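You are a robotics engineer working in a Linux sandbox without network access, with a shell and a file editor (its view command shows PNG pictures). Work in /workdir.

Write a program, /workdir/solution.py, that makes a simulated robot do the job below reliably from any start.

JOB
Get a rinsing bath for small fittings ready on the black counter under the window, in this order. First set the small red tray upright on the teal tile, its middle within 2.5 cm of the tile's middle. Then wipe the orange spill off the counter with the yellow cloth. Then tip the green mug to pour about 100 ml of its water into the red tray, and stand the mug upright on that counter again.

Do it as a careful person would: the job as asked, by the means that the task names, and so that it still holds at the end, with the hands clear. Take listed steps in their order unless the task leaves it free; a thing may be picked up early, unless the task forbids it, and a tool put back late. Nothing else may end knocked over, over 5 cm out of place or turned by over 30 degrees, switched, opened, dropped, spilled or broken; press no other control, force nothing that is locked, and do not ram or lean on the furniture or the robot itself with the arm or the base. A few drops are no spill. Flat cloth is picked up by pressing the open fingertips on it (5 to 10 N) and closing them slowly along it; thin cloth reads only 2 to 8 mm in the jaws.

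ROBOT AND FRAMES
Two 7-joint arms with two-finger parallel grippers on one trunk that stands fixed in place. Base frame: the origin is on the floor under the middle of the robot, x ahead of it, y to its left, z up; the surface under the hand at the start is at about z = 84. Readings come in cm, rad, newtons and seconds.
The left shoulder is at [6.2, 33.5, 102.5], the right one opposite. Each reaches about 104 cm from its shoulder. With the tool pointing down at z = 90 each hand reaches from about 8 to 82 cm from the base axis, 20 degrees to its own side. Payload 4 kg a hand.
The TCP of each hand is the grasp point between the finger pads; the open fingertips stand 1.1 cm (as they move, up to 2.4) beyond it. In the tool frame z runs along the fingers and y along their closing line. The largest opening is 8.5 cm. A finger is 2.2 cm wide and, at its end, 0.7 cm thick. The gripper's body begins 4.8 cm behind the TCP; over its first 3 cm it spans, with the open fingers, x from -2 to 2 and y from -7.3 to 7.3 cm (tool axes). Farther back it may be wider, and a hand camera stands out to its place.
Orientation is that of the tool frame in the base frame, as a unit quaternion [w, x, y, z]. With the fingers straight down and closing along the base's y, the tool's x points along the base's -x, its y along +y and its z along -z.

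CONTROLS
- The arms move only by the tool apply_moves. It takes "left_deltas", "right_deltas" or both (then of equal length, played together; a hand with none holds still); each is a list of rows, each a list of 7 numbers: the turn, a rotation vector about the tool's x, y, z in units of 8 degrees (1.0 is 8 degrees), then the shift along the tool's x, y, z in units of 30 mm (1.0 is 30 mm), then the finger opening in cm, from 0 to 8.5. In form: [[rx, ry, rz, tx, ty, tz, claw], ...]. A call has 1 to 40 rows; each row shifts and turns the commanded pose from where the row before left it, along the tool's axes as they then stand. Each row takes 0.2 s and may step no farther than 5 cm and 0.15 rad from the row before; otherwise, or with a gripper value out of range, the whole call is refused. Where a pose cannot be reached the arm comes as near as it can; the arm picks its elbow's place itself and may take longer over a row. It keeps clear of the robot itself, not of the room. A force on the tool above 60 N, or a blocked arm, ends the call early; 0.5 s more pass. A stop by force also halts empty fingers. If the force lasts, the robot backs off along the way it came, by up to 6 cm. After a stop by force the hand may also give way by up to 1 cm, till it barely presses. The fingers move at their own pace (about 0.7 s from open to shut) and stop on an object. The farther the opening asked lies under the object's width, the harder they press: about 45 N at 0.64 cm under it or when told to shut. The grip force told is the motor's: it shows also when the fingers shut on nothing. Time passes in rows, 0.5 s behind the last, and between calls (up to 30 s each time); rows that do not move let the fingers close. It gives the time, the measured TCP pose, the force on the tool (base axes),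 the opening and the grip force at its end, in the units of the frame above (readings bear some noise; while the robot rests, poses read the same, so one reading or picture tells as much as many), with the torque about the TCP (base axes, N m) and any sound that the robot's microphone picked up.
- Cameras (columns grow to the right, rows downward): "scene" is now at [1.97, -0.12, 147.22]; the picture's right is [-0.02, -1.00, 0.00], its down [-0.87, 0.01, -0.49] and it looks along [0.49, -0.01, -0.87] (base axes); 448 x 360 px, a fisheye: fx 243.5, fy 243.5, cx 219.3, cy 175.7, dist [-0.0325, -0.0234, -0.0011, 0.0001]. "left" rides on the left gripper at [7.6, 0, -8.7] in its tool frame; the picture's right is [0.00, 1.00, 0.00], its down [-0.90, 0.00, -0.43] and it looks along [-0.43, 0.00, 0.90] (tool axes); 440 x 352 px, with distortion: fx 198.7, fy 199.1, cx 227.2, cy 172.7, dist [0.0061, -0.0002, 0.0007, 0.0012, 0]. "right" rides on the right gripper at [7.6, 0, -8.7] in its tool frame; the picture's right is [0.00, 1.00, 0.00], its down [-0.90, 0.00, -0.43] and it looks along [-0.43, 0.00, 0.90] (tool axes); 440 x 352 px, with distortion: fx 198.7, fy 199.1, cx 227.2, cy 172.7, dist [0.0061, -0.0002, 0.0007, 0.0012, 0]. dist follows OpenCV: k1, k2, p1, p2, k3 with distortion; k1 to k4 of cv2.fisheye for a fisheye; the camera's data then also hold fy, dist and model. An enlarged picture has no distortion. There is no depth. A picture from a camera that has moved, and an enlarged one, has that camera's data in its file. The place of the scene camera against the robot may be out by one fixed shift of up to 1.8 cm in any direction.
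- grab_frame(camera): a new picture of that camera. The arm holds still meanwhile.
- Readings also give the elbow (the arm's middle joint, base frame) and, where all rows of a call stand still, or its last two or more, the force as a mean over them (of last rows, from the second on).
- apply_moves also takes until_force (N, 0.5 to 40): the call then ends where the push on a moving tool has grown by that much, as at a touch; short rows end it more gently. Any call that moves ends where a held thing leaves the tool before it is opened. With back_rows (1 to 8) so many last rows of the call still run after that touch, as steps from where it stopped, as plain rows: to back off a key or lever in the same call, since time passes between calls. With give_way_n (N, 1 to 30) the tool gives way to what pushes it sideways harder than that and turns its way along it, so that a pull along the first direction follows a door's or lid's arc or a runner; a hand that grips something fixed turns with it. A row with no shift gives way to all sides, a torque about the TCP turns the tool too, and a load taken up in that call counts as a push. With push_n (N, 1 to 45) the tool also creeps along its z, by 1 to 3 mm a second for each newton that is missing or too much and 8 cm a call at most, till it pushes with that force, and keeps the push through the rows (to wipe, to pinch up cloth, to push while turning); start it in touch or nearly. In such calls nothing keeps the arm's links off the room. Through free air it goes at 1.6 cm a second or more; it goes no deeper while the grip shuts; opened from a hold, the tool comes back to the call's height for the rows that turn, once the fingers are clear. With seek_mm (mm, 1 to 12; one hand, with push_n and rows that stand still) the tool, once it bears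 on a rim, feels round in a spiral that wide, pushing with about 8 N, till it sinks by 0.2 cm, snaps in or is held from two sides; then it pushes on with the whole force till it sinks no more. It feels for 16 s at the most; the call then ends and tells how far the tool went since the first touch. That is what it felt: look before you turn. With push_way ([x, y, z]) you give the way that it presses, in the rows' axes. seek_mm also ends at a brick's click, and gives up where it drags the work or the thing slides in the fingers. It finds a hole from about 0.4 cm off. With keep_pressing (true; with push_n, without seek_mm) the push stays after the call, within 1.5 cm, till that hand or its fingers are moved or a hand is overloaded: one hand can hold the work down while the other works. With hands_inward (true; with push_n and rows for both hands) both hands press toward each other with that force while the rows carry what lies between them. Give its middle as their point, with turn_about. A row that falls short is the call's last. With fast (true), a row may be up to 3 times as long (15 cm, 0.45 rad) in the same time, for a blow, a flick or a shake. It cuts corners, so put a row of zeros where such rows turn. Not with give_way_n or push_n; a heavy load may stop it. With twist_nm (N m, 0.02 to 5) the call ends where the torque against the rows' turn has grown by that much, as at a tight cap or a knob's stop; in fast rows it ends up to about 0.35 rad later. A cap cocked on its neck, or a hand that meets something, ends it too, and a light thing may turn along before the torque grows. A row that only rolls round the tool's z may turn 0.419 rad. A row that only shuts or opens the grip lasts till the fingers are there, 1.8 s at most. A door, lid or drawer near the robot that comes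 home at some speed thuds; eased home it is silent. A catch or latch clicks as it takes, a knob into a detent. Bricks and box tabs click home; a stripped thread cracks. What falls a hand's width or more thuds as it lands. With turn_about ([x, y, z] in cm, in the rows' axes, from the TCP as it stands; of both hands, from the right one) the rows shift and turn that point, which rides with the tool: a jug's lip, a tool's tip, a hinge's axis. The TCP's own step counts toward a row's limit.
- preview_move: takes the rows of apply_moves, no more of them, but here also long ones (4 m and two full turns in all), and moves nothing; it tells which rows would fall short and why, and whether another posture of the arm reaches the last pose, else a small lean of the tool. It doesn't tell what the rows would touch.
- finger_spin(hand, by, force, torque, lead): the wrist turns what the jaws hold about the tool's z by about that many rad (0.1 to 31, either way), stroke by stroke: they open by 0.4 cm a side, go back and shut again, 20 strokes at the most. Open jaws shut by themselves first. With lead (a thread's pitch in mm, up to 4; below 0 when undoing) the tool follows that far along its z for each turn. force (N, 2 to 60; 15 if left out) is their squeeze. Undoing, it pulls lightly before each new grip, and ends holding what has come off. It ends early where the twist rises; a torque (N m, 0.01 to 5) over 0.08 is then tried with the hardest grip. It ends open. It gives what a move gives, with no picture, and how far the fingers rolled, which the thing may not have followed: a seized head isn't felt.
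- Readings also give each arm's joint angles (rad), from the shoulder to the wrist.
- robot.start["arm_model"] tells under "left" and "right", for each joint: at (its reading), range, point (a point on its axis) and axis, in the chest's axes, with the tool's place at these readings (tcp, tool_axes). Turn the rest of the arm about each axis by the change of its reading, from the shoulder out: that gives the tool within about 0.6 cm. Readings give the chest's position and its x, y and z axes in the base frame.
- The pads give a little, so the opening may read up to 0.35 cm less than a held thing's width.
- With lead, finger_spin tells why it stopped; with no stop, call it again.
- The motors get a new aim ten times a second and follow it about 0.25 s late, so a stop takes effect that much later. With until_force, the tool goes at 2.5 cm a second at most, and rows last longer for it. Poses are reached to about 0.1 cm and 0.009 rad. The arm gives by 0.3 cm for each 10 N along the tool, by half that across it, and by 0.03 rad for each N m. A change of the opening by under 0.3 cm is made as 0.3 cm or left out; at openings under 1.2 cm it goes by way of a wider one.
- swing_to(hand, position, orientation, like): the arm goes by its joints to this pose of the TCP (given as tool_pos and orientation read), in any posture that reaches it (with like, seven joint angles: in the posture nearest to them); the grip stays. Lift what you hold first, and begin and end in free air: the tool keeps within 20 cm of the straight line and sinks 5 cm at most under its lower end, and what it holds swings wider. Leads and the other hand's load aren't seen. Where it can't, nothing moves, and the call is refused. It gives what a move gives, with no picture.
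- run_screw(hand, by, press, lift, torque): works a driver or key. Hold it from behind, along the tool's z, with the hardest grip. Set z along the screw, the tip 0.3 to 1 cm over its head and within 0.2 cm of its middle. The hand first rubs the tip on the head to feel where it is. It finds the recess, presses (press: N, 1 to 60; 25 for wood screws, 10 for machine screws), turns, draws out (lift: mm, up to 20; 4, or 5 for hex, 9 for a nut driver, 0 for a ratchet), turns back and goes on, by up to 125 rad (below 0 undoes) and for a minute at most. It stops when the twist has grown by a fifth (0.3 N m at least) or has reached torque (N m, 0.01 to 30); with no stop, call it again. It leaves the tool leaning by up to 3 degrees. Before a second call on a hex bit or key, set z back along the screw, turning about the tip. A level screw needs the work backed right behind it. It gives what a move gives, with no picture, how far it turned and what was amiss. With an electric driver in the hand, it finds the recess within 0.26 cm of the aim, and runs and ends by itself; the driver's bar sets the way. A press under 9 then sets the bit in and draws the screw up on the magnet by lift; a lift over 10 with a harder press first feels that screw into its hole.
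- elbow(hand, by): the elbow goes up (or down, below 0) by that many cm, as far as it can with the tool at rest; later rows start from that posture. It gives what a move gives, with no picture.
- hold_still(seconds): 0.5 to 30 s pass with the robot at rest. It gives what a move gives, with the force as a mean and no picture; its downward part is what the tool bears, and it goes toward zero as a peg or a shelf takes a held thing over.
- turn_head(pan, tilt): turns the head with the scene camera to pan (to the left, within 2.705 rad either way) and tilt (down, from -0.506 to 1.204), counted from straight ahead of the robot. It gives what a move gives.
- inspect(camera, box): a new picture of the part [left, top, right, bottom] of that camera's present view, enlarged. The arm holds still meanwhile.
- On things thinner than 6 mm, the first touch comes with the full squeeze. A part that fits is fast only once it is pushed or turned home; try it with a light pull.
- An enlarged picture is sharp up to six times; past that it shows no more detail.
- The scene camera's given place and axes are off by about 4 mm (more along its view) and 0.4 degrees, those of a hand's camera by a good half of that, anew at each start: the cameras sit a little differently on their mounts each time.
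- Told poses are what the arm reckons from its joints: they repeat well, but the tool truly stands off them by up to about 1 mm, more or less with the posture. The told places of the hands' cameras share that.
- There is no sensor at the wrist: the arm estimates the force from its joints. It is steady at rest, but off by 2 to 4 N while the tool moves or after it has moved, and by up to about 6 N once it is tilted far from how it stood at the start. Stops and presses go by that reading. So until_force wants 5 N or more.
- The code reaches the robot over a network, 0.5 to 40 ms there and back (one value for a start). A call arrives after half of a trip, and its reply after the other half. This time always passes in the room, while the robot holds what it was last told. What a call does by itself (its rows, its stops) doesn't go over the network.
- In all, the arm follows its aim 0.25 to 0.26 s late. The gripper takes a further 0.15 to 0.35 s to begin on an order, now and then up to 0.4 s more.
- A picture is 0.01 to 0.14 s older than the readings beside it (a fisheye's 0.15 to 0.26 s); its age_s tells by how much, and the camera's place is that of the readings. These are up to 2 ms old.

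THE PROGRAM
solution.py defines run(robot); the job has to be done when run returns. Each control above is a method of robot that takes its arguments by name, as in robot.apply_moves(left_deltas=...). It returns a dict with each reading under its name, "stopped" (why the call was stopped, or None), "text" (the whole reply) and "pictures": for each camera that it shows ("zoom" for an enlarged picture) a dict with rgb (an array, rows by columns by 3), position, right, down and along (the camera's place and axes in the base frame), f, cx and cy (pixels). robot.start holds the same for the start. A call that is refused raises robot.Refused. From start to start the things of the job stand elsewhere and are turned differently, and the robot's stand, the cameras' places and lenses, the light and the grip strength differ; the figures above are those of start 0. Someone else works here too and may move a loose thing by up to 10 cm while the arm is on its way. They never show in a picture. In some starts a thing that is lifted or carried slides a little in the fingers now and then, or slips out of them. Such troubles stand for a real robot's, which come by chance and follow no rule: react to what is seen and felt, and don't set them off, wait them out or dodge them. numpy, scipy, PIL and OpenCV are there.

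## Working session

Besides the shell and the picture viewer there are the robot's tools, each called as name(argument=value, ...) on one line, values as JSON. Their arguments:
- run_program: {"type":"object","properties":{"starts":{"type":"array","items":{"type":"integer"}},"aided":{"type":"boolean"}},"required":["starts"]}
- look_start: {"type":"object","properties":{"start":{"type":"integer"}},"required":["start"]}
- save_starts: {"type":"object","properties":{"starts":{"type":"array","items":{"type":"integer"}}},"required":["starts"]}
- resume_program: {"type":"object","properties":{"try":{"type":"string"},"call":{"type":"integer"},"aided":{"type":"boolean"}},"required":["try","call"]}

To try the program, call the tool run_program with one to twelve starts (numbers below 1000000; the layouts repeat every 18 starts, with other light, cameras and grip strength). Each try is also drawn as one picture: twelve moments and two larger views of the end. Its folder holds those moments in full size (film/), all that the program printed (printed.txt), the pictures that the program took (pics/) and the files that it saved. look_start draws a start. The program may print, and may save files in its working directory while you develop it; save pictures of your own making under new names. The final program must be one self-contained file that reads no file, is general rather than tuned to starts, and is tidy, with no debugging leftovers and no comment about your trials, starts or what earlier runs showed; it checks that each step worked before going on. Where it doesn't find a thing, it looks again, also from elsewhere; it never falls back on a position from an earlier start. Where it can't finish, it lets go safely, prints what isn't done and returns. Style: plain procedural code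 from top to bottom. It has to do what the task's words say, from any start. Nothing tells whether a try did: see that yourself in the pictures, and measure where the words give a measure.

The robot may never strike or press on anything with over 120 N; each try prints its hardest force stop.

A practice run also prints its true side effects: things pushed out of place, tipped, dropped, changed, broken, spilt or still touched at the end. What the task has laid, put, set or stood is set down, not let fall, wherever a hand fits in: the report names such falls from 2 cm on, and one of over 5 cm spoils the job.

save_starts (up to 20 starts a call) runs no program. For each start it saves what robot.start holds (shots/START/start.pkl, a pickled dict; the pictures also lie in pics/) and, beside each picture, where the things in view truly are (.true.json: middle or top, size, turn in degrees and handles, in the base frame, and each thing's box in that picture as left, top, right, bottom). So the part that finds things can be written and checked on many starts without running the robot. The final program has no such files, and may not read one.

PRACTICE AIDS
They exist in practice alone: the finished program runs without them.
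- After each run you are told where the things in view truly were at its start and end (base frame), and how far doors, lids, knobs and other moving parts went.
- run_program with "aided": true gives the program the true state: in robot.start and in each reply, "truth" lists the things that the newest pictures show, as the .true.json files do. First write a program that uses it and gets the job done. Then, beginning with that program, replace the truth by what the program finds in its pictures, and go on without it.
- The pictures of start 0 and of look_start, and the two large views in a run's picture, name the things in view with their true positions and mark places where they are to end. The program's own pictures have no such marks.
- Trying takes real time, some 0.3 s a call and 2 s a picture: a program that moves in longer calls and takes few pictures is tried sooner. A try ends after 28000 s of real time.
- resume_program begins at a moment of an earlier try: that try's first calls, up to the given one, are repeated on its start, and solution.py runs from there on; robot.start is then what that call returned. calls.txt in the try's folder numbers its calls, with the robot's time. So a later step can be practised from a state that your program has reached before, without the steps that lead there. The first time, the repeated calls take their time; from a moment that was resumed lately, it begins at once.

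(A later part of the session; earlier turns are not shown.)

```bash
cd /workdir && cat src/a_head.py src/b_vision.py
```

```text
"""Set the red tray on the teal tile, wipe up the orange spill, pour 100 ml from the green mug.

Lengths are in cm, angles in rad. A pose is a pair (position, rotation matrix) in the base frame.
"""
import itertools

import cv2
import numpy as np
from scipy.optimize import brentq, least_squares
from scipy.spatial import cKDTree
from scipy.spatial.transform import Rotation

COUNTER_Z, COUNTER_DEPTH = 84.0, 60.0
TILE_HALF, TILE_HEIGHT = (10.0, 5.0), 0.9
TRAY_RIM_HALF, TRAY_FOOT_HALF, TRAY_WALL_HALF, TRAY_HEIGHT = (7.45, 5.45), (6.95, 4.95), (6.82, 4.82), 3.5
MUG_RIM, MUG_FOOT, MUG_HEIGHT, MUG_WALL, MUG_FLOOR = 5.0, 4.25, 12.0, 0.3, 0.5
MUG_TAPER = np.arctan((MUG_RIM - MUG_FOOT) / MUG_HEIGHT)
HANDLE_LINE = [(5.6, 10.3), (6.6, 10.3), (7.6, 10.2), (8.5, 9.6), (8.7, 8.4), (8.6, 7.0), (8.3, 5.6),
               (7.5, 4.5), (6.4, 3.9), (5.4, 3.6)]  # (from the axis, above the foot)
WANTED_ML, NEAR_ENOUGH_ML = 100.0, 12.0
LIP_PAST_MIDDLE, RIM_CLEARANCE = 1.8, 0.9
CARRY_HEIGHT, SLIDE_ROOM = 1.6, 3.4  # room under a carried thing: over the bare counter, and over other things
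BRIMMING_TILT = 0.065  # water stands a little proud of the lip before it runs
CLOTH_PRESS = 8.0

SIDE = {"left": 1, "right": -1}
UPPER_ARM, FOREARM, WRIST_TO_TCP = 42.07, 31.44, 30.95
CAMERA_IN_TOOL = np.array([7.6, 0.0, -8.7])
JAWS_AJAR = 3.2
HAND_BALLS = np.array([[0, 0, -1, 2], [0, 4, -6, 2.5], [0, -4, -6, 2.5], [0, 0, -10, 4.5], [7.6, 0, -9, 3],
                       [-7.5, 0, -10, 3], [8, 2.5, -17, 3.5], [8, -2.5, -17, 3.5], [0, 0, -17, 4.5],
                       [0, 0, -24, 4.5], [0, 0, -31, 5]])  # middle in the tool's frame, radius

# Hue range (degrees) and least saturation, after white balance.
COLOURS = {"red": (-20, 14, 0.40), "warm": (15, 62, 0.30), "green": (85, 158, 0.24),
           "teal": (163, 203, 0.22), "blue": (208, 235, 0.40)}

UP = np.array([0.0, 0.0, 1.0])
rad = np.radians
state = {}


# ---------------------------------------------------------------- geometry

def turn(vector):
    return Rotation.from_rotvec(vector).as_matrix()


def turn_vector(matrix):
    return Rotation.from_matrix(matrix).as_rotvec()


def heading(angle):
    return np.array([np.cos(angle), np.sin(angle), 0.0])


def bearing(vector):
    return np.arctan2(vector[1], vector[0])


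def wrap(angle, period=2 * np.pi):
    return (angle + period / 2) % period - period / 2


def on_counter(place, height=0.0):
    """The point, or points, this high over a place, or places, on the counter."""
    level = np.asarray(place, float)[..., :2]
    return np.concatenate([level, np.full_like(level[..., :1], COUNTER_Z + height)], axis=-1)


def gap(a, b):
    return float(np.hypot(a[0] - b[0], a[1] - b[1]))


def middle_of(found):
    """The middle of a set of points; a single place stays as it is."""
    return np.atleast_2d(found).mean(axis=0)


def nearest(points, others):
    """For each point, the level distance to the nearest of the others."""
    return cKDTree(others[:, :2]).query(points[:, :2])[0]


def compose(outer, inner):
    return outer[0] + outer[1] @ inner[0], outer[1] @ inner[1]


def inverse(pose):
    return -pose[1].T @ pose[0], pose[1].T


def raised(pose, height):
    return pose[0] + height * UP, pose[1]


def standing(place, height=0.0):
    """Pose of the foot of an upright thing at place = (x, y, yaw)."""
    return on_counter(place, height), turn(place[2] * UP)


def placed(pose, points):
    return pose[0] + np.asarray(points) @ pose[1].T


def path_distance(start, end, place):
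    way = np.subtract(end[:2], start[:2])
    share = np.clip(np.subtract(place[:2], start[:2]) @ way / (way @ way + 1e-9), 0, 1)
    return gap(start[:2] + share * way, place)


def box_distance(place, half, points):
    """How far points lie outside the footprint of a box; below zero inside it."""
    beyond = np.abs(placed(inverse(standing(place)), points)[..., :2]) - half
    return np.linalg.norm(beyond.clip(0), axis=-1) + beyond.max(axis=-1).clip(max=0)


def mug_distance(mug, points):
    """How far points lie from the standing mug and its handle."""
    aside = np.linalg.norm(points[:, :2] - mug[:2], axis=1) - MUG_RIM
    body = np.hypot(aside.clip(0), (points[:, 2] - COUNTER_Z - MUG_HEIGHT).clip(0))
    handle = np.linalg.norm(points[:, None] - placed(standing(mug), HANDLE_SHAPE), axis=2).min(axis=1) - 0.7
    return np.minimum(body, handle)


def hand_room(pose, mug):
    return np.min(mug_distance(mug, placed(pose, HAND_BALLS[:, :3])) - HAND_BALLS[:, 3])


def leaning_tool(toward, lean):
    """Tool pointing down, leaned so that it also points along a heading, with the camera on that side."""
    z = np.sin(lean) * heading(toward) - np.cos(lean) * UP
    x = np.cos(lean) * heading(toward) + np.sin(lean) * UP
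    return np.column_stack([x, np.cross(z, x), z])


def ring(radius, z, count=48):
    a = np.linspace(0, 2 * np.pi, count, endpoint=False)
    return np.column_stack([radius * np.cos(a), radius * np.sin(a), np.full(count, z)])


def rounded_box(half, corner, z):
    a = np.linspace(0, np.pi / 2, 5)
    quarter = np.column_stack([half[0] - corner + corner * np.cos(a), half[1] - corner + corner * np.sin(a),
                               np.full(5, z)])
    return np.vstack([quarter * [sx, sy, 1] for sx in (1, -1) for sy in (1, -1)])


TILE_SHAPE = rounded_box(TILE_HALF, 0.05, TILE_HEIGHT)
TRAY_SHAPE = np.vstack([rounded_box(TRAY_RIM_HALF, 1.6, TRAY_HEIGHT),
                        rounded_box(TRAY_RIM_HALF, 1.6, TRAY_HEIGHT - 0.3), rounded_box(TRAY_FOOT_HALF, 1.0, 0.2)])
MUG_SHAPE = np.vstack([ring(MUG_RIM, MUG_HEIGHT), ring(MUG_FOOT, 0.0)])
HANDLE_SHAPE = np.array([(r, 0.0, z) for r, z in HANDLE_LINE])


# ---------------------------------------------------------------- pictures

def project(picture, points):
    d = np.asarray(points, float) - picture["position"]
    x, y, z = d @ picture["right"], d @ picture["down"], d @ picture["along"]
    k = picture.get("dist")
    if picture.get("model") == "fisheye":
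        r = np.hypot(x, y) + 1e-9
        t = np.arctan2(r, z)
        scale = t * (1 + k[0] * t ** 2 + k[1] * t ** 4 + k[2] * t ** 6 + k[3] * t ** 8) / r
        a, b = x * scale, y * scale
    else:
        a, b = x / np.maximum(z, 0.5), y / np.maximum(z, 0.5)
        if k is not None:
            r2 = np.minimum(a * a + b * b, 4.0)
            scale = 1 + k[0] * r2 + k[1] * r2 ** 2 + k[4] * r2 ** 3
            a, b = (a * scale + 2 * k[2] * a * b + k[3] * (r2 + 2 * a * a),
                    b * scale + 2 * k[3] * a * b + k[2] * (r2 + 2 * b * b))
    return np.stack([picture["cx"] + picture["f"] * a, picture["cy"] + picture.get("fy", picture["f"]) * b], -1)


def on_level(picture, pixels, z):
    """Where the rays of these pixels meet the level z; rays that don't point down land far away."""
    a = (pixels[..., 0] - picture["cx"]) / picture["f"]
    b = (pixels[..., 1] - picture["cy"]) / picture.get("fy", picture["f"])
    if picture.get("model") == "fisheye":
        k, r = picture["dist"], np.hypot(a, b) + 1e-9
        t = r
        for _ in range(6):
            t = np.minimum(r / (1 + k[0] * t ** 2 + k[1] * t ** 4 + k[2] * t ** 6 + k[3] * t ** 8), 1.4)
        a, b = a * np.tan(t) / r, b * np.tan(t) / r
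    elif picture.get("dist") is not None:
        flat = np.stack([a, b], -1).reshape(-1, 1, 2)
        a, b = cv2.undistortPoints(flat, np.eye(3), np.asarray(picture["dist"], float))[:, 0].T.reshape(2, *a.shape)
    rays = a[..., None] * picture["right"] + b[..., None] * picture["down"] + picture["along"]
    return picture["position"] + rays * ((z - picture["position"][2]) / np.minimum(rays[..., 2], -1e-3))[..., None]


def sample(image, pixels):
    pixels = np.asarray(pixels, np.float32)
    flat = pixels if pixels.ndim == 3 else pixels[None]
    values = cv2.remap(image.astype(np.float32), flat[..., 0], flat[..., 1], cv2.INTER_LINEAR)
    return values if pixels.ndim == 3 else values[0]


def in_view(picture, pixels, margin=2):
    rows, columns = picture["rgb"].shape[:2]
    return np.all((pixels >= margin) & (pixels <= [columns - 1 - margin, rows - 1 - margin]), axis=-1)


def hue_saturation_value(picture):
    """The picture in HSV, white-balanced on its grey parts."""
    if "hsv" not in picture:
        rgb = cv2.GaussianBlur(np.asarray(picture["rgb"], np.float32) / 255, (0, 0), 0.8)
        raw = cv2.cvtColor(rgb, cv2.COLOR_RGB2HSV)
        grey = (raw[..., 1] < 0.33) & (raw[..., 2] > 0.1) & (raw[..., 2] < 0.5)
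        white = np.median(rgb[grey], axis=0) if grey.sum() > 500 else np.ones(3)
        picture["hsv"] = cv2.cvtColor((rgb * white.mean() / white).astype(np.float32), cv2.COLOR_RGB2HSV)
    return picture["hsv"]


def colour_mask(picture, colour):
    low, high, saturation = COLOURS[colour]
    h, s, v = np.moveaxis(hue_saturation_value(picture), -1, 0)
    mask = ((h - low) % 360 <= high - low) & (s > saturation) & (s * v > 0.045)
    if colour != "green" and mask.sum() > 20:
        mask &= s * v > 0.3 * np.percentile((s * v)[mask], 75)  # leaves out mirror images in the counter
    return mask.astype(np.uint8)


def blobs(picture, colour, height, near=None, within=20.0):
    """Patches of a colour over the counter, largest first, as (mask, middle, area in cm2) at that height."""
    mask = colour_mask(picture, colour)
    _, labels, stats, _ = cv2.connectedComponentsWithStats(mask)
    found = []
    for label in 1 + np.flatnonzero(stats[1:, cv2.CC_STAT_AREA] >= 6):
        rows, columns = np.nonzero(labels == label)
        pixels = np.column_stack([columns, rows]).astype(float)
        points = on_level(picture, pixels, COUNTER_Z + height)
        across = on_level(picture, pixels + [1, 0], COUNTER_Z + height) - points
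        along = on_level(picture, pixels + [0, 1], COUNTER_Z + height) - points
        areas = np.abs(np.cross(across, along)[:, 2]) + 1e-9
        middle = np.average(points, axis=0, weights=areas)
        if -height - 4 < wall_distance(middle) < COUNTER_DEPTH + 4 and (near is None or gap(middle, near) < within):
            found.append((labels == label, middle, areas.sum()))
    return sorted(found, key=lambda blob: -blob[2])


def wall_distance(points):
    slope, offset = state["wall"]
    points = np.asarray(points)
    return (offset + slope * points[..., 1] - points[..., 0]) / np.hypot(1, slope)


def find_wall(picture):
    """Slope and offset of the line x = offset + slope * y where the dark counter meets the pale wall."""
    xs, ys = np.arange(55, 130, 0.5), np.arange(-50, 51, 2.0)
    grid = np.stack([*np.meshgrid(xs, ys), np.full((len(ys), len(xs)), COUNTER_Z)], -1)
    hsv = sample(hue_saturation_value(picture), project(picture, grid))
    bright = np.log(hsv[..., 2] + 0.03)
    bright[hsv[..., 1] > 0.35] = np.percentile(bright, 20)
    total = np.cumsum(bright, axis=1)
    inner = np.arange(16, len(xs) - 16)
    step = sum((total[:, inner + n] - 2 * total[:, inner] + total[:, inner - n]) / n for n in (3, 16)) / 2
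    best = (-np.inf, 0.0, 0.0)
    for slope in np.arange(-0.3, 0.301, 0.01):
        shifted = np.array([np.interp(xs[inner] + slope * y, xs[inner], row) for y, row in zip(ys, step)])
        score = np.clip(shifted, 0, 0.8).mean(axis=0)
        best = max(best, (score.max(), slope, xs[inner][score.argmax()]))
    return best[1:] if best[0] > 0.2 else None


def outline(picture, mask, convex):
    """Pixels along the edge of a mask; if convex, without the notches that other things cut into it."""
    contours, _ = cv2.findContours(mask.astype(np.uint8), cv2.RETR_EXTERNAL, cv2.CHAIN_APPROX_NONE)
    pixels = np.vstack([c[:, 0] for c in contours]).astype(float)
    if convex and len(pixels) >= 12:
        pixels = pixels[outside_hull(pixels, pixels) > -max(2.0, 0.02 * np.ptp(pixels, axis=0).max())]
    pixels = pixels[in_view(picture, pixels)]
    return pixels[::max(1, len(pixels) // 300)]


def outside_hull(corners, pixels):
    hull = corners[cv2.convexHull(corners.astype(np.float32), returnPoints=False)[:, 0]]
    edges = np.roll(hull, -1, axis=0) - hull
    normals = np.column_stack([edges[:, 1], -edges[:, 0]]) / (np.linalg.norm(edges, axis=1)[:, None] + 1e-9)
    return (pixels @ normals.T - np.sum(normals * hull, axis=1)).max(axis=1)


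def outside_by(picture, points, pixels):
    """How far (px) each pixel lies outside the silhouette of a convex body."""
    return outside_hull(project(picture, points), pixels) + 0.5


def fit_silhouette(picture, mask, body, guesses, convex=False):
    """Fit body(parameters) to a mask's outline. Gives the parameters and the share of the silhouette that is borne out."""
    pixels = outline(picture, mask, convex)
    if len(pixels) < 12:
        return np.array(guesses[0], float), 0.0
    per_cm = picture["f"] / np.linalg.norm(body(guesses[0]).mean(axis=0) - picture["position"])
    fine = max(0.7, 0.08 * per_cm)

    def misfit(parameters):
        return outside_by(picture, body(parameters), pixels)

    fits = []
    for guess in guesses:
        for scale in (max(2.0, per_cm), fine):
            result = least_squares(misfit, guess, loss="cauchy", f_scale=scale, max_nfev=30)
            guess = result.x
        beyond = np.mean(result.fun > 4 * fine)
        fits.append((result.cost * (1 + 2 * beyond), len(fits), result.x))
    best = min(fits)[2]
    matched = pixels[np.abs(outside_by(picture, body(best), pixels)) < 2.5 * fine] - project(picture, body(best)).mean(axis=0)
    sectors = np.unique(np.floor(np.arctan2(matched[:, 1], matched[:, 0]) / rad(15)))
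    return best, len(sectors) / 24


def find_box(picture, colour, shape, height, near=None):
    """Place (x, y, yaw) of the tile or the tray, standing at this height over the counter."""
    patches = [b for b in blobs(picture, colour, height + shape[:, 2].max(), near) if b[2] > 4]
    if not patches:
        return None
    patches = [b for b in patches if gap(b[1], patches[0][1]) < 22]
    middle = np.average([b[1] for b in patches], axis=0, weights=[b[2] for b in patches])
    guesses = [[middle[0], middle[1], yaw] for yaw in rad([0, 30, 60, 90, 120, 150])]
    if near is not None:
        guesses.append(near[:3])
    place, share = fit_silhouette(picture, np.any([b[0] for b in patches], axis=0),
                                  lambda p: placed(standing(p, height), shape), guesses, convex=True)
    place[2] = wrap(place[2], np.pi)
    return place if share > (0.28 if near is None else 0.2) else None


def find_tile(picture, near=None):
    return find_box(picture, "teal", TILE_SHAPE, 0.0, near)


def find_tray(picture, near=None, height=0.0):
    return find_box(picture, "red", TRAY_SHAPE, height, near)


def mug_mask(picture, near=None):
    patches = [b for b in blobs(picture, "green", MUG_HEIGHT / 2, near, 25.0) if b[2] > 2]
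    patches = [b for b in patches if gap(b[1], patches[0][1]) < 16]
    if sum(b[2] for b in patches) < 25:
        return None, None
    return (np.any([b[0] for b in patches], axis=0),
            np.average([b[1] for b in patches], axis=0, weights=[b[2] for b in patches]))


def find_mug(picture, near=None):
    """Place (x, y, way of the handle) of the mug standing on the counter."""
    mask, middle = mug_mask(picture, near)
    if mask is None:
        return None
    guesses = [middle[:2]] + [middle[:2] + 2.5 * heading(a)[:2] for a in rad([0, 90, 180, 270])]
    axis, share = fit_silhouette(picture, mask, lambda p: on_counter(p) + MUG_SHAPE, guesses)
    if share < 0.45:
        return None
    ways, scores = rad(np.arange(0, 360, 3.0)), []
    for way in ways:
        pixels = project(picture, placed(standing([*axis, way]), HANDLE_SHAPE))
        showing = (outside_by(picture, on_counter(axis) + MUG_SHAPE, pixels) > 1.5) & in_view(picture, pixels)
        scores.append(np.sum((sample(mask, pixels) - 0.15) * showing))
    scores = np.convolve(np.tile(scores, 3), np.ones(3) / 3, "same")[len(ways):-len(ways)]
    hidden = near is not None and scores.max() < 2.5
    return np.array([*axis, near[2] if hidden else wrap(ways[scores.argmax()])])


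def inner_radius(height):
    return MUG_FOOT - MUG_WALL + height * np.tan(MUG_TAPER)


def water_ml(level):
    low, high = inner_radius(MUG_FLOOR), inner_radius(level)
    return np.pi * (level - MUG_FLOOR) * (low * low + low * high + high * high) / 3


def kept_ml(tilt):
    """What the mug holds when tilted that far."""
    heights = np.linspace(MUG_FLOOR, MUG_HEIGHT, 200)
    radii = inner_radius(heights)
    edge = np.clip((inner_radius(MUG_HEIGHT) - (MUG_HEIGHT - heights) / np.tan(tilt)) / radii, -1, 1)
    return np.mean(radii ** 2 * (np.arccos(edge) - edge * np.sqrt(1 - edge ** 2))) * (MUG_HEIGHT - MUG_FLOOR)


def tilt_keeping(ml):
    return brentq(lambda tilt: kept_ml(tilt) - np.clip(ml, 5, 600), 0.01, 1.57)


def fit_slide(picture, tool, grasp):
    """How far a mug held by its rim has slid down in the fingers; None if it doesn't hang there about upright."""
    mask, _ = mug_mask(picture)
    if mask is None:
        return None

    def body(p):
        position, axes = compose((tool[0], tool[1] @ turn([0.0, 0.2 * np.tanh(p[1]), 0.0])), inverse(grasp))
        return placed((position - 3.0 * np.tanh(p[0]) * axes[:, 2], axes), MUG_SHAPE)

    p, share = fit_silhouette(picture, mask, body, [[0.1, 0.0], [0.1, -0.6], [0.1, 0.6]])
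    debug("grasp fit", np.tanh(p) * [3.0, 0.2], share)
    return 3.0 * np.tanh(p[0]) if share > 0.3 else None


def stays_within(picture, colour, body):
    """Whether a thing shows only where its body is expected; None if it doesn't show."""
    middle = body.mean(axis=0)
    patches = [b for b in blobs(picture, colour, middle[2] - COUNTER_Z, middle, 25.0) if b[2] > 2]
    if not patches:
        return None
    pixels = np.column_stack(np.nonzero(np.any([b[0] for b in patches], axis=0))[::-1]).astype(float)
    per_cm = picture["f"] / np.linalg.norm(middle - picture["position"])
    debug("stays", len(pixels), np.percentile(outside_by(picture, body, pixels), [50, 90, 98.5, 100]) / per_cm)
    return bool(np.percentile(outside_by(picture, body, pixels), 98.5) < 0.9 * per_cm)


def fit_water(picture, pose):
    """Level of the water in an upright mug, from the edge between grey and green."""
    rgb = cv2.GaussianBlur(np.asarray(picture["rgb"], np.float32), (0, 0), 1.0)
    greenness = (2 * rgb[..., 1] - rgb[..., 0] - rgb[..., 2]) / (rgb.sum(axis=-1) + 20)
    opening = placed(pose, ring(MUG_RIM - MUG_WALL - 0.25, MUG_HEIGHT))
    spokes = ring(1.0, 0.0, 72)

    def across_edge(middle, level, offsets):
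        pixels = project(picture, middle + (inner_radius(level) + offsets)[None, :, None] * spokes[:, None])
        seen = outside_by(picture, opening, pixels.reshape(-1, 2)).reshape(len(spokes), -1) < 0
        return pixels, sample(greenness, pixels), seen & in_view(picture, pixels)

    def contrast(level):
        _, green, seen = across_edge(placed(pose, level * UP), level, np.array([-0.8, -0.4, -0.15, 0.15, 0.4, 0.8]))
        return np.sum((green * [-1, -1, -1, 1, 1, 1]).sum(axis=1).clip(0) * seen.all(axis=1))

    level = max(np.arange(1.0, 10.0, 0.1), key=contrast)
    middle = placed(pose, level * UP)
    for span in (1.0, 0.4):
        offsets = np.arange(-span, span + 0.01, 0.02)
        pixels, green, seen = across_edge(middle, level, offsets)
        rise = cv2.GaussianBlur(np.gradient(green, axis=1), (21, 1), 3)
        spoke, at = np.arange(len(spokes)), np.clip((rise * seen).argmax(axis=1), 8, len(offsets) - 9)
        strength = (green[spoke, at + 8] - green[spoke, at - 8]) * seen[spoke, at - 8] * seen[spoke, at + 8]
        edge = pixels[spoke, at][strength > max(0.08, 0.4 * np.percentile(strength, 85))]
        if len(edge) < 14:
            return None

        def misfit(p):
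            on_axis = placed(pose, p[2] * UP)
            radii = np.linalg.norm((on_level(picture, edge, on_axis[2]) - on_axis)[:, :2] - p[:2], axis=1)
            return np.concatenate([radii - inner_radius(p[2]), 0.03 * p[:2]])

        result = least_squares(misfit, [*(middle - placed(pose, level * UP))[:2], level], loss="cauchy", f_scale=0.04)
        level = result.x[2]
        middle = placed(pose, level * UP) + [*result.x[:2], 0]
    debug("water", level, np.sum(np.abs(result.fun[:-2]) < 0.08), len(edge), result.x[:2])
    return level if np.sum(np.abs(result.fun[:-2]) < 0.08) >= 24 else None


def gauge_mug(picture, mug):
    """The water (ml) in the standing mug, or None if it can't be made out."""
    mask, _ = mug_mask(picture, mug)
    if mask is None:
        return None
    shift, share = fit_silhouette(picture, mask, lambda d: on_counter(mug) + MUG_SHAPE + d, [np.zeros(3)])
    debug("gauge", shift, share)
    level = fit_water(picture, (on_counter(mug) + shift, np.eye(3))) if share > 0.5 else None
    return None if level is None else water_ml(level)


def find_cloth(picture, near=None):
    """Points of the counter that the yellow cloth covers: it is the large warm-coloured patch."""
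    patches = [b for b in blobs(picture, "warm", 0.0, near, 25.0) if b[2] > 120 and wall_distance(b[1]) > 6]
    return patch_points(picture, patches[0][0]) if patches else None


def find_spill(picture, near=None):
    """Points of the counter that the spill covers: it is small, and redder than the cloth."""
    hsv = hue_saturation_value(picture)
    patches = [b for b in blobs(picture, "warm", 0.0) if b[2] > 8 and 6 < wall_distance(b[1]) < COUNTER_DEPTH]
    reddest = min([np.median(hsv[b[0], 0]) - 3 for b in patches if b[2] > 200] + [40.0])
    patches = [b for b in patches if b[2] < 200 and np.median(hsv[b[0], 0]) < reddest and np.median(hsv[b[0], 1]) > 0.38
               and (near is None or gap(b[1], near) < 8)]
    return patch_points(picture, patches[0][0]) if patches else None


def find_stains(picture, spill, cloth):
    """Points in and around the spill's place that still show orange, leaving out the cloth's place."""
    middle = spill.mean(axis=0)
    offsets = np.arange(-12, 12.01, 0.25)
    grid = np.stack([*np.meshgrid(middle[0] + offsets, middle[1] + offsets), np.full((len(offsets),) * 2, COUNTER_Z)], -1)
    h, s, v = np.moveaxis(hue_saturation_value(picture), -1, 0)
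    pixels = project(picture, grid)
    orange = sample(((h > 12) & (h < 40) & (s > 0.3) & (s * v > 0.08)).astype(np.uint8), pixels) > 0.5
    orange &= cv2.dilate(sample(colour_mask(picture, "red"), pixels), np.ones((5, 5))) < 0.5
    _, labels, stats, _ = cv2.connectedComponentsWithStats(orange.astype(np.uint8))
    stains = [grid[labels == label] for label in 1 + np.flatnonzero(stats[1:, cv2.CC_STAT_AREA] >= 5)]
    stains = [stain for stain in stains if nearest(stain, spill).max() < 5 and nearest(stain, cloth).min() > 1.5]
    return np.vstack(stains) if stains else None


def patch_points(picture, mask, step=0.5):
    """Evenly spaced points of the counter that a mask covers."""
    corners = on_level(picture, np.column_stack(np.nonzero(mask)[::-1]).astype(float), COUNTER_Z)
    low, high = np.maximum(corners.min(axis=0), -150), np.minimum(corners.max(axis=0), 150)
    xs, ys = np.meshgrid(np.arange(low[0], high[0] + step, step), np.arange(low[1], high[1] + step, step))
    grid = np.stack([xs, ys, np.full_like(xs, COUNTER_Z)], -1)
    points = grid[sample(mask, project(picture, grid)) > 0.5]
    return points if len(points) else corners


def find_clutter(picture):
    """Points over the places that coloured things other than the mug cover, as high as such things stand."""
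    heights = {"red": TILE_HEIGHT + TRAY_HEIGHT, "teal": TILE_HEIGHT, "warm": 2.0, "blue": 0.5}
    patches = [patch_points(picture, b[0], 1.0) + height * UP for colour, height in heights.items()
               for b in blobs(picture, colour, 0.0) if b[2] > 6]
    return np.vstack(patches) if patches else None
```

```bash
cd /workdir && cat src/c_motion.py src/d_tray.py
```

```text
# ---------------------------------------------------------------- arms

def other(hand):
    return "left" if hand == "right" else "right"


def tool_pose(hand):
    w, x, y, z = state["reply"][hand + "_orientation"]
    return np.array(state["reply"][hand + "_tool_pos"], float), Rotation.from_quat([x, y, z, w]).as_matrix()


def jaw_width(hand):
    return state["reply"][hand + "_gripper_width"]


def shoulder(hand):
    return np.array([6.2, 33.5 * SIDE[hand], 102.5])


def strain(hand, pose):
    """How awkward a tool pose is for the arm with its elbow up; infinite if out of reach or too near the wall."""
    position, axes = pose
    reach = position - WRIST_TO_TCP * axes[:, 2] - shoulder(hand)
    length = np.linalg.norm(reach)
    if not 26.5 < length < 73.0 or np.min(wall_distance(placed(pose, HAND_BALLS[1:, :3])) - HAND_BALLS[1:, 3]) < 2.5:
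        return np.inf
    along = reach / length
    upward = (UP - along[2] * along) / np.sqrt(1 - along[2] ** 2)
    part = (UPPER_ARM ** 2 - FOREARM ** 2 + length ** 2) / (2 * length)
    forearm = (reach - part * along - np.sqrt(UPPER_ARM ** 2 - part ** 2) * upward) / FOREARM
    hinge = np.array([-along[1], along[0], 0.0]) / np.hypot(along[0], along[1])
    straight = forearm @ axes[:, 2]
    hinge = hinge - (hinge @ axes[:, 2]) * (forearm + axes[:, 2]) / (1 + straight + 1e-9)
    bend, roll = np.arccos(np.clip(straight, -1, 1)), np.arctan2(-hinge @ axes[:, 0], -hinge @ axes[:, 1])
    if bend > 1.97 or abs(roll) > 2.5:
        return np.inf
    return ((max(0, length - 65) / 4) ** 2 + (max(0, 34 - length) / 4) ** 2 + (max(0, bend - 1.5) / 0.25) ** 2
            + (max(0, 0.4 - bend) / 0.3) ** 2 + (roll / 1.2) ** 2)


def between(first, last, share):
    return (first[0] + share * (last[0] - first[0]), first[1] @ turn(share * turn_vector(first[1].T @ last[1])))


def along_route(poses, count=8):
    return [between(first, last, share) for first, last in zip(poses, poses[1:]) for share in np.linspace(0, 1, count)]


def rows_through(start, poses, claw, step, turn_step):
    rows = []
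    for pose in poses:
        spin = turn_vector(start[1].T @ pose[1])
        count = max(1, int(np.ceil(max(np.linalg.norm(pose[0] - start[0]) / step, np.linalg.norm(spin) / turn_step))))
        for n in range(count):
            shift = (start[1] @ turn(spin * n / count)).T @ (pose[0] - start[0]) / count
            rows.append([*(spin / count / rad(8)).tolist(), *(shift / 3).tolist(), float(claw)])
        start = pose
    return rows


def can_follow(robot, hand, poses):
    rows = rows_through(tool_pose(hand), poses, 4.0, 200.0, 3.0)
    try:
        text = robot.preview_move(**{hand + "_deltas": rows})["text"]
    except robot.Refused as refusal:
        debug("preview refused", refusal)
        return False
    if "would fall short" in text: debug("preview", text)
    return "would fall short" not in text


def play(robot, hand, rows, **options):
    """Run rows; true if all of them ran."""
    state["parked"].discard(hand)
    for first in range(0, len(rows), 40):
        reply = state["reply"] = robot.apply_moves(**{hand + "_deltas": rows[first:first + 40]}, **options)
        trace(hand, reply)
        if reply["stopped"] or any("out of reach" in key for key in reply):
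            return False
    state["claw"][hand] = rows[-1][6]
    return True


def move(robot, hand, poses, claw=None, step=4.0, turn_step=0.14, **options):
    claw = state["claw"][hand] = state["claw"][hand] if claw is None else claw
    return play(robot, hand, rows_through(tool_pose(hand), poses, claw, step, turn_step), **options)


def set_jaws(robot, hand, *openings):
    play(robot, hand, [[0, 0, 0, 0, 0, 0, float(opening)] for opening in openings])


def pause(robot, seconds):
    state["reply"] = robot.hold_still(seconds=seconds)


def lower_to_touch(robot, hand, pose, force=6.0):
    """Go slowly toward a pose; true if something was met on the way."""
    move(robot, hand, [pose], step=0.3, until_force=force)
    return bool(state["reply"]["stopped"])


def travel_height(pose):
    return raised(pose, max(0.0, COUNTER_Z + MUG_HEIGHT + 7.0 - pose[0][2]))


def rise(robot, hand):
    """Take the empty hand up above everything on the counter, drawing it in if the arm is stretched."""
    high = travel_height(tool_pose(hand))
    if high[0][2] > tool_pose(hand)[0][2] + 0.5:
        inward = -heading(bearing(high[0] - shoulder(hand)))
        ends = [(high[0] + n * inward, high[1]) for n in range(0, 12, 2)]
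        move(robot, hand, [next((end for end in ends if strain(hand, end) < np.inf), high)])


def park(robot, hand):
    """Bring the empty hand out to its side in a relaxed posture, clear of the head camera's view."""
    if hand in state["parked"]:
        return
    rise(robot, hand)
    side = SIDE[hand] * rad(45)
    rest = shoulder(hand) + 36 * heading(side) + 12 * UP, leaning_tool(side, 0.1)
    if hand in state["unwound"]:
        move(robot, hand, [between(tool_pose(hand), rest, 0.5)], 8.5)
    x, y, z, w = Rotation.from_matrix(rest[1]).as_quat().tolist()
    try:
        state["reply"] = robot.swing_to(hand=hand, position=rest[0].tolist(), orientation=[w, x, y, z],
                                        like=[-0.785, 0.1, 0.0, 1.5, 0.0, 1.45, 0.0])
    except robot.Refused as refusal:
        debug("swing refused", refusal)
        move(robot, hand, [rest])
    trace(hand, state["reply"])
    state["unwound"].add(hand)
    state["parked"].add(hand)


def bring(robot, hand, pose, claw):
    """Take the empty hand to a pose over the counter, with the other hand out of the way."""
    park(robot, other(hand))
    if gap(tool_pose(hand)[0], pose[0]) > 8:
        rise(robot, hand)
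    for _ in range(2):
        route = [travel_height(pose), pose] if pose[0][2] < COUNTER_Z + MUG_HEIGHT + 5 < tool_pose(hand)[0][2] else [pose]
        if can_follow(robot, hand, route):
            return move(robot, hand, route, claw)
        if hand in state["parked"]:
            break
        park(robot, hand)
    return False


# ---------------------------------------------------------------- looking

def aim_head(robot, pan, tilt):
    if state["head"] != (pan, tilt):
        state["reply"] = robot.turn_head(pan=pan, tilt=tilt)
        state["head"] = pan, tilt
        pause(robot, 0.5)


def snapshot(robot, camera):
    return robot.grab_frame(camera=camera)["pictures"][camera]


def enlarged(robot, camera, whole, points):
    """An enlarged picture of the part of a camera's view that holds these points."""
    rows, columns = whole["rgb"].shape[:2]
    pixels = project(whole, points)
    middle = np.clip((pixels.min(axis=0) + pixels.max(axis=0)) / 2, 30, [columns - 30, rows - 30])
    half = np.maximum(np.ptp(pixels, axis=0) / 2, 25)
    box = np.clip([*(middle - half), *(middle + half)], 0, [columns, rows, columns, rows])
    return robot.inspect(camera=camera, box=[int(edge) for edge in box])["pictures"]["zoom"]


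def around(place, radius, height=0.0):
    return on_counter(place) + np.vstack([ring(radius, 0.0, 12), ring(radius, height, 12)])


def head_closeup(robot, place, radius, height=0.0):
    if abs(bearing(place) - state["head"][0]) > 0.55:
        aim_head(robot, float(bearing(place)), 0.8)
    return enlarged(robot, "scene", snapshot(robot, "scene"), around(place, radius, height))


def survey(robot, finder, what):
    """Find something with the head camera, trying several directions and then the hand cameras."""
    for hand in SIDE:
        park(robot, hand)
    for pan, tilt in ((0.0, 0.75), (-0.45, 0.8), (0.45, 0.8), (0.0, 0.55)):
        aim_head(robot, pan, tilt)
        found = finder(snapshot(robot, "scene"))
        if found is not None:
            return found
    for hand, y in (("right", -40.0), ("right", -10.0), ("left", 30.0)):
        if bring(robot, hand, (np.array([45.0, y, 120.0]), leaning_tool(0.0, 0.8)), 8.5):
            found = finder(snapshot(robot, hand))
            if found is not None:
                return found
    raise RuntimeError("can't find " + what)


def view_poses(hand, target):
    """Tool poses from which the hand's camera sees a point from above, the best first."""
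    options = []
    for swing, lean in itertools.product(rad([0, -25, 25, -50, 50]), rad([15, 25, 35, 45, 55, 62])):
        axes = leaning_tool(bearing(target - shoulder(hand)) + swing, lean)
        sight = axes @ [-0.33, 0.0, 0.944]
        camera = target - sight * (COUNTER_Z + MUG_HEIGHT + 19 - target[2]) / -sight[2]
        pose = camera - axes @ CAMERA_IN_TOOL, axes
        options.append((strain(hand, pose) + ((lean - 0.4) / 0.25) ** 2, len(options), pose))
    return [pose for cost, _, pose in sorted(options) if cost < np.inf]


def best_viewer(target):
    return min(SIDE, key=lambda hand: gap(target, shoulder(hand)))


def view_from_above(robot, hand, target, attempt=0):
    """Bring a hand's camera over a point, from another side at each attempt."""
    poses = view_poses(hand, target)
    first = 3 * attempt % max(1, len(poses))
    return any(bring(robot, hand, pose, 8.5) for pose in (poses[first:] + poses[:first])[:3])


def look_from_above(robot, hand, place, height, finder, what):
    """Find a thing with a hand's camera, following it if it is no longer where it was."""
    for attempt in range(5):
        if view_from_above(robot, hand, on_counter(place, height), attempt):
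            found = finder(snapshot(robot, hand), place)
            if found is not None and gap(middle_of(found), place) < 5:
                return found
            place = middle_of(survey(robot, finder, what) if found is None else found)
        else:
            hand = other(hand)
    raise RuntimeError("can't get a close look at " + what)


# ---------------------------------------------------------------- holding things by their wall

def hovering(pose):
    return pose[0] + 4.0 * UP - 1.0 * pose[1][:, 2], pose[1]


def approach_and_grip(robot, hand, grasp, place, height, finder, period):
    """Grip a standing thing at a grasp given in its own frame. Gives its place, and whether it is held."""
    pose = compose(standing(place, height), grasp)
    if not bring(robot, hand, hovering(pose), JAWS_AJAR):
        return place, False
    for _ in range(3):
        seen = finder(snapshot(robot, hand), place)
        debug("hover sees", seen, place)
        if seen is None:
            return place, False
        seen[2] = place[2] + wrap(seen[2] - place[2], period)
        if gap(seen, place) > 2.5 or abs(seen[2] - place[2]) > 0.35:
            return seen, False
        settled, place = gap(seen, place) < 0.7, seen
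        pose = compose(standing(place, height), grasp)
        if settled:
            break
        move(robot, hand, [hovering(pose)])
    if not move(robot, hand, [raised(pose, 3.0), pose], step=0.5, until_force=8.0):
        move(robot, hand, [hovering(pose)])
        return place, False
    state["held"] = hand, tool_pose(hand)
    set_jaws(robot, hand, 2.0, 1.2, 0.0, 0.0)
    if 0.15 < jaw_width(hand) < 1.6:
        return place, True
    let_go(robot)
    return place, False


def still_held(hand):
    return jaw_width(hand) > 0.12


def let_go(robot):
    hand, _ = state["held"]
    set_jaws(robot, hand, 1.5, JAWS_AJAR)
    state["held"] = None
    move(robot, hand, [raised(tool_pose(hand), 3.0), hovering(tool_pose(hand))], step=1.5)


def put_down(robot):
    """Lower whatever is held until it stands, and let go."""
    hand, gripped_at = state["held"]
    for inward in (0.0, 2.0, 2.0):
        position, axes = tool_pose(hand)
        position -= inward * heading(bearing(position - shoulder(hand)))
        if not still_held(hand) or lower_to_touch(robot, hand, (np.array([*position[:2], gripped_at[0][2] - 1.6]), axes)):
            break
        if tool_pose(hand)[0][2] < gripped_at[0][2] - 1.0:
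            break
    let_go(robot)


# ---------------------------------------------------------------- the tray

def tray_grasps():
    """Tool poses in the tray's frame that pinch the middle of a wall, each with its lean."""
    for wall, side, lean in itertools.product(range(4), (1, -1), rad([0, 10, 20, 28, 36, 42])):
        position = heading(wall * np.pi / 2) * TRAY_WALL_HALF[wall % 2] + 3.45 * UP
        toward = wall * np.pi / 2 + side * np.pi / 2
        yield (position - np.sin(lean) * heading(toward), leaning_tool(toward, lean)), lean


def plan_tray(tray, height, tile, mug):
    """Choices of hand, grasp and final yaw, best first, such that the tray ends lengthwise to an easy way of pouring."""
    def awkwardness(hand, pose):
        room = hand_room(pose, mug)
        return max(strain(hand, pose), strain(hand, hovering(pose))) + max(0, 4 - room) if room > 1.2 else np.inf

    yaws = rad(np.arange(0, 180, 15))
    pour_costs = [min(pour_options([tile[0], tile[1], yaw]))[0] for yaw in yaws]
    plans = []
    for hand, (grasp, lean) in itertools.product(SIDE, tray_grasps()):
        cost = awkwardness(hand, compose(standing(tray, height), grasp)) + (lean / 0.45) ** 2
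        if cost == np.inf:
            continue
        for (yaw, pour_cost), flip in itertools.product(zip(yaws, pour_costs), (0, np.pi)):
            turning = wrap(yaw + flip - tray[2])
            total = (cost + awkwardness(hand, compose(standing([tile[0], tile[1], yaw + flip], TILE_HEIGHT), grasp))
                     + min(pour_cost, 50) + 0.3 * turning ** 2 + 0.3 * abs(wrap(yaw - tile[2], np.pi)))
            if total < np.inf and abs(turning) < 2.7:
                plans.append((total, len(plans), hand, grasp, yaw + flip))
    return [plan[2:] for plan in sorted(plans)]


def tray_route(hand, grasp, tray, goal, mug):
    """Tool poses that take the tray from over its place to over the goal: low and round the mug, or else over it."""
    def room(pose):
        return min(hand_room(pose, mug), mug_distance(mug, placed(compose(pose, inverse(grasp)), TRAY_SHAPE)).min())

    aside = heading(bearing(goal - tray) + np.pi / 2)
    for height in (TILE_HEIGHT + 1.6, MUG_HEIGHT + 2.0):
        start, end = standing(tray, height), standing(goal, height)
        for detour, turned in itertools.product((0, 6, -6, 12, -12), (0.5, 0.0, 1.0)):
            midway = (start[0] + end[0]) / 2 + detour * aside, between(start, end, turned)[1]
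            route = [compose(pose, grasp) for pose in (start, midway, end)]
            passed = along_route(route)
            if (min(map(room, passed)) > min(2.5, room(route[0]) - 0.2, room(route[-1]) - 0.2)
                    and max(strain(hand, pose) for pose in passed) < np.inf):
                return route
    return None


def tray_height(tray, tile):
    """How high the tray stands: on the tile or beside it."""
    return TILE_HEIGHT if box_distance(tile, TILE_HALF, on_counter(tray)) < 1.0 else 0.0


def look_at_tray_and_tile(robot, hand, tray, tile):
    tile = look_from_above(robot, hand, tile, TILE_HEIGHT, find_tile, "the teal tile")
    if gap(tray, tile) < 8:
        seen = find_tray(snapshot(robot, hand), tray, TILE_HEIGHT)
        if seen is not None and gap(seen, tile) < 8:
            return seen, tile
    height = tray_height(tray, tile)
    return look_from_above(robot, hand, tray, height + TRAY_HEIGHT, lambda picture, near=None: find_tray(
        picture, near, height), "the red tray"), tile


def carry_tray(robot, hand, grasp, route, goal, tile_by_head):
    """Carry the gripped tray to the goal on the tile, following the tile if it has been moved, and set it down."""
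    if not (move(robot, hand, route, step=2.0, turn_step=0.1) and still_held(hand)):
        return
    now = None if tile_by_head is None else find_tile(head_closeup(robot, goal, 20.0), tile_by_head)
    if now is not None and gap(now, tile_by_head) > 1.5:
        debug("tile moved", now - tile_by_head)
        goal = goal + (now - tile_by_head) * [1, 1, 0]
    put = compose(standing(goal, TILE_HEIGHT), grasp)
    move(robot, hand, [raised(put, route[-1][0][2] - put[0][2]), raised(put, 1.6)], step=1.5)


def set_tray_on_tile(robot, within):
    """Gives the places of tray and tile once the tray's middle is that near the tile's."""
    tile = survey(robot, find_tile, "the teal tile")
    tray = survey(robot, find_tray, "the red tray")
    mug = survey(robot, find_mug, "the green mug")
    hand = best_viewer((tile + tray) / 2)
    for attempt in range(8):
        tray, tile = look_at_tray_and_tile(robot, hand, tray, tile)
        debug("tray", tray, "tile", tile)
        truth("tag tray", "wall tile")
        if gap(tray, tile) < (within if attempt < 4 else 2.0):
            return tray, tile
        if path_distance(tray, tile, mug) < 27:
            mug = look_at_mug(robot, mug, hand)
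        tile_by_head = find_tile(head_closeup(robot, tile, 20.0), tile)
        height = tray_height(tray, tile)
        for hand, grasp, yaw in plan_tray(tray, height, tile, mug)[:90:3]:
            goal = np.array([tile[0], tile[1], yaw])
            pick, route = compose(standing(tray, height), grasp), tray_route(hand, grasp, tray, goal, mug)
            if route and can_follow(robot, hand, [hovering(pick), pick, *route]):
                break
        else:
            raise RuntimeError("the tray or the tile is out of reach")
        debug("tray plan", hand, grasp[0], grasp[1][:, 2], np.degrees(yaw), route[0][0][2])
        tray, held = approach_and_grip(robot, hand, grasp, tray, height,
                                       lambda picture, near: find_tray(picture, near, height), np.pi)
        if held:
            route[0] = raised(tool_pose(hand), route[0][0][2] - tool_pose(hand)[0][2])
            carry_tray(robot, hand, grasp, route, goal, tile_by_head)
            tray = np.array([*compose(tool_pose(hand), inverse(grasp))[0][:2], yaw])
            put_down(robot)
    raise RuntimeError("the tray isn't on the middle of the tile")
```

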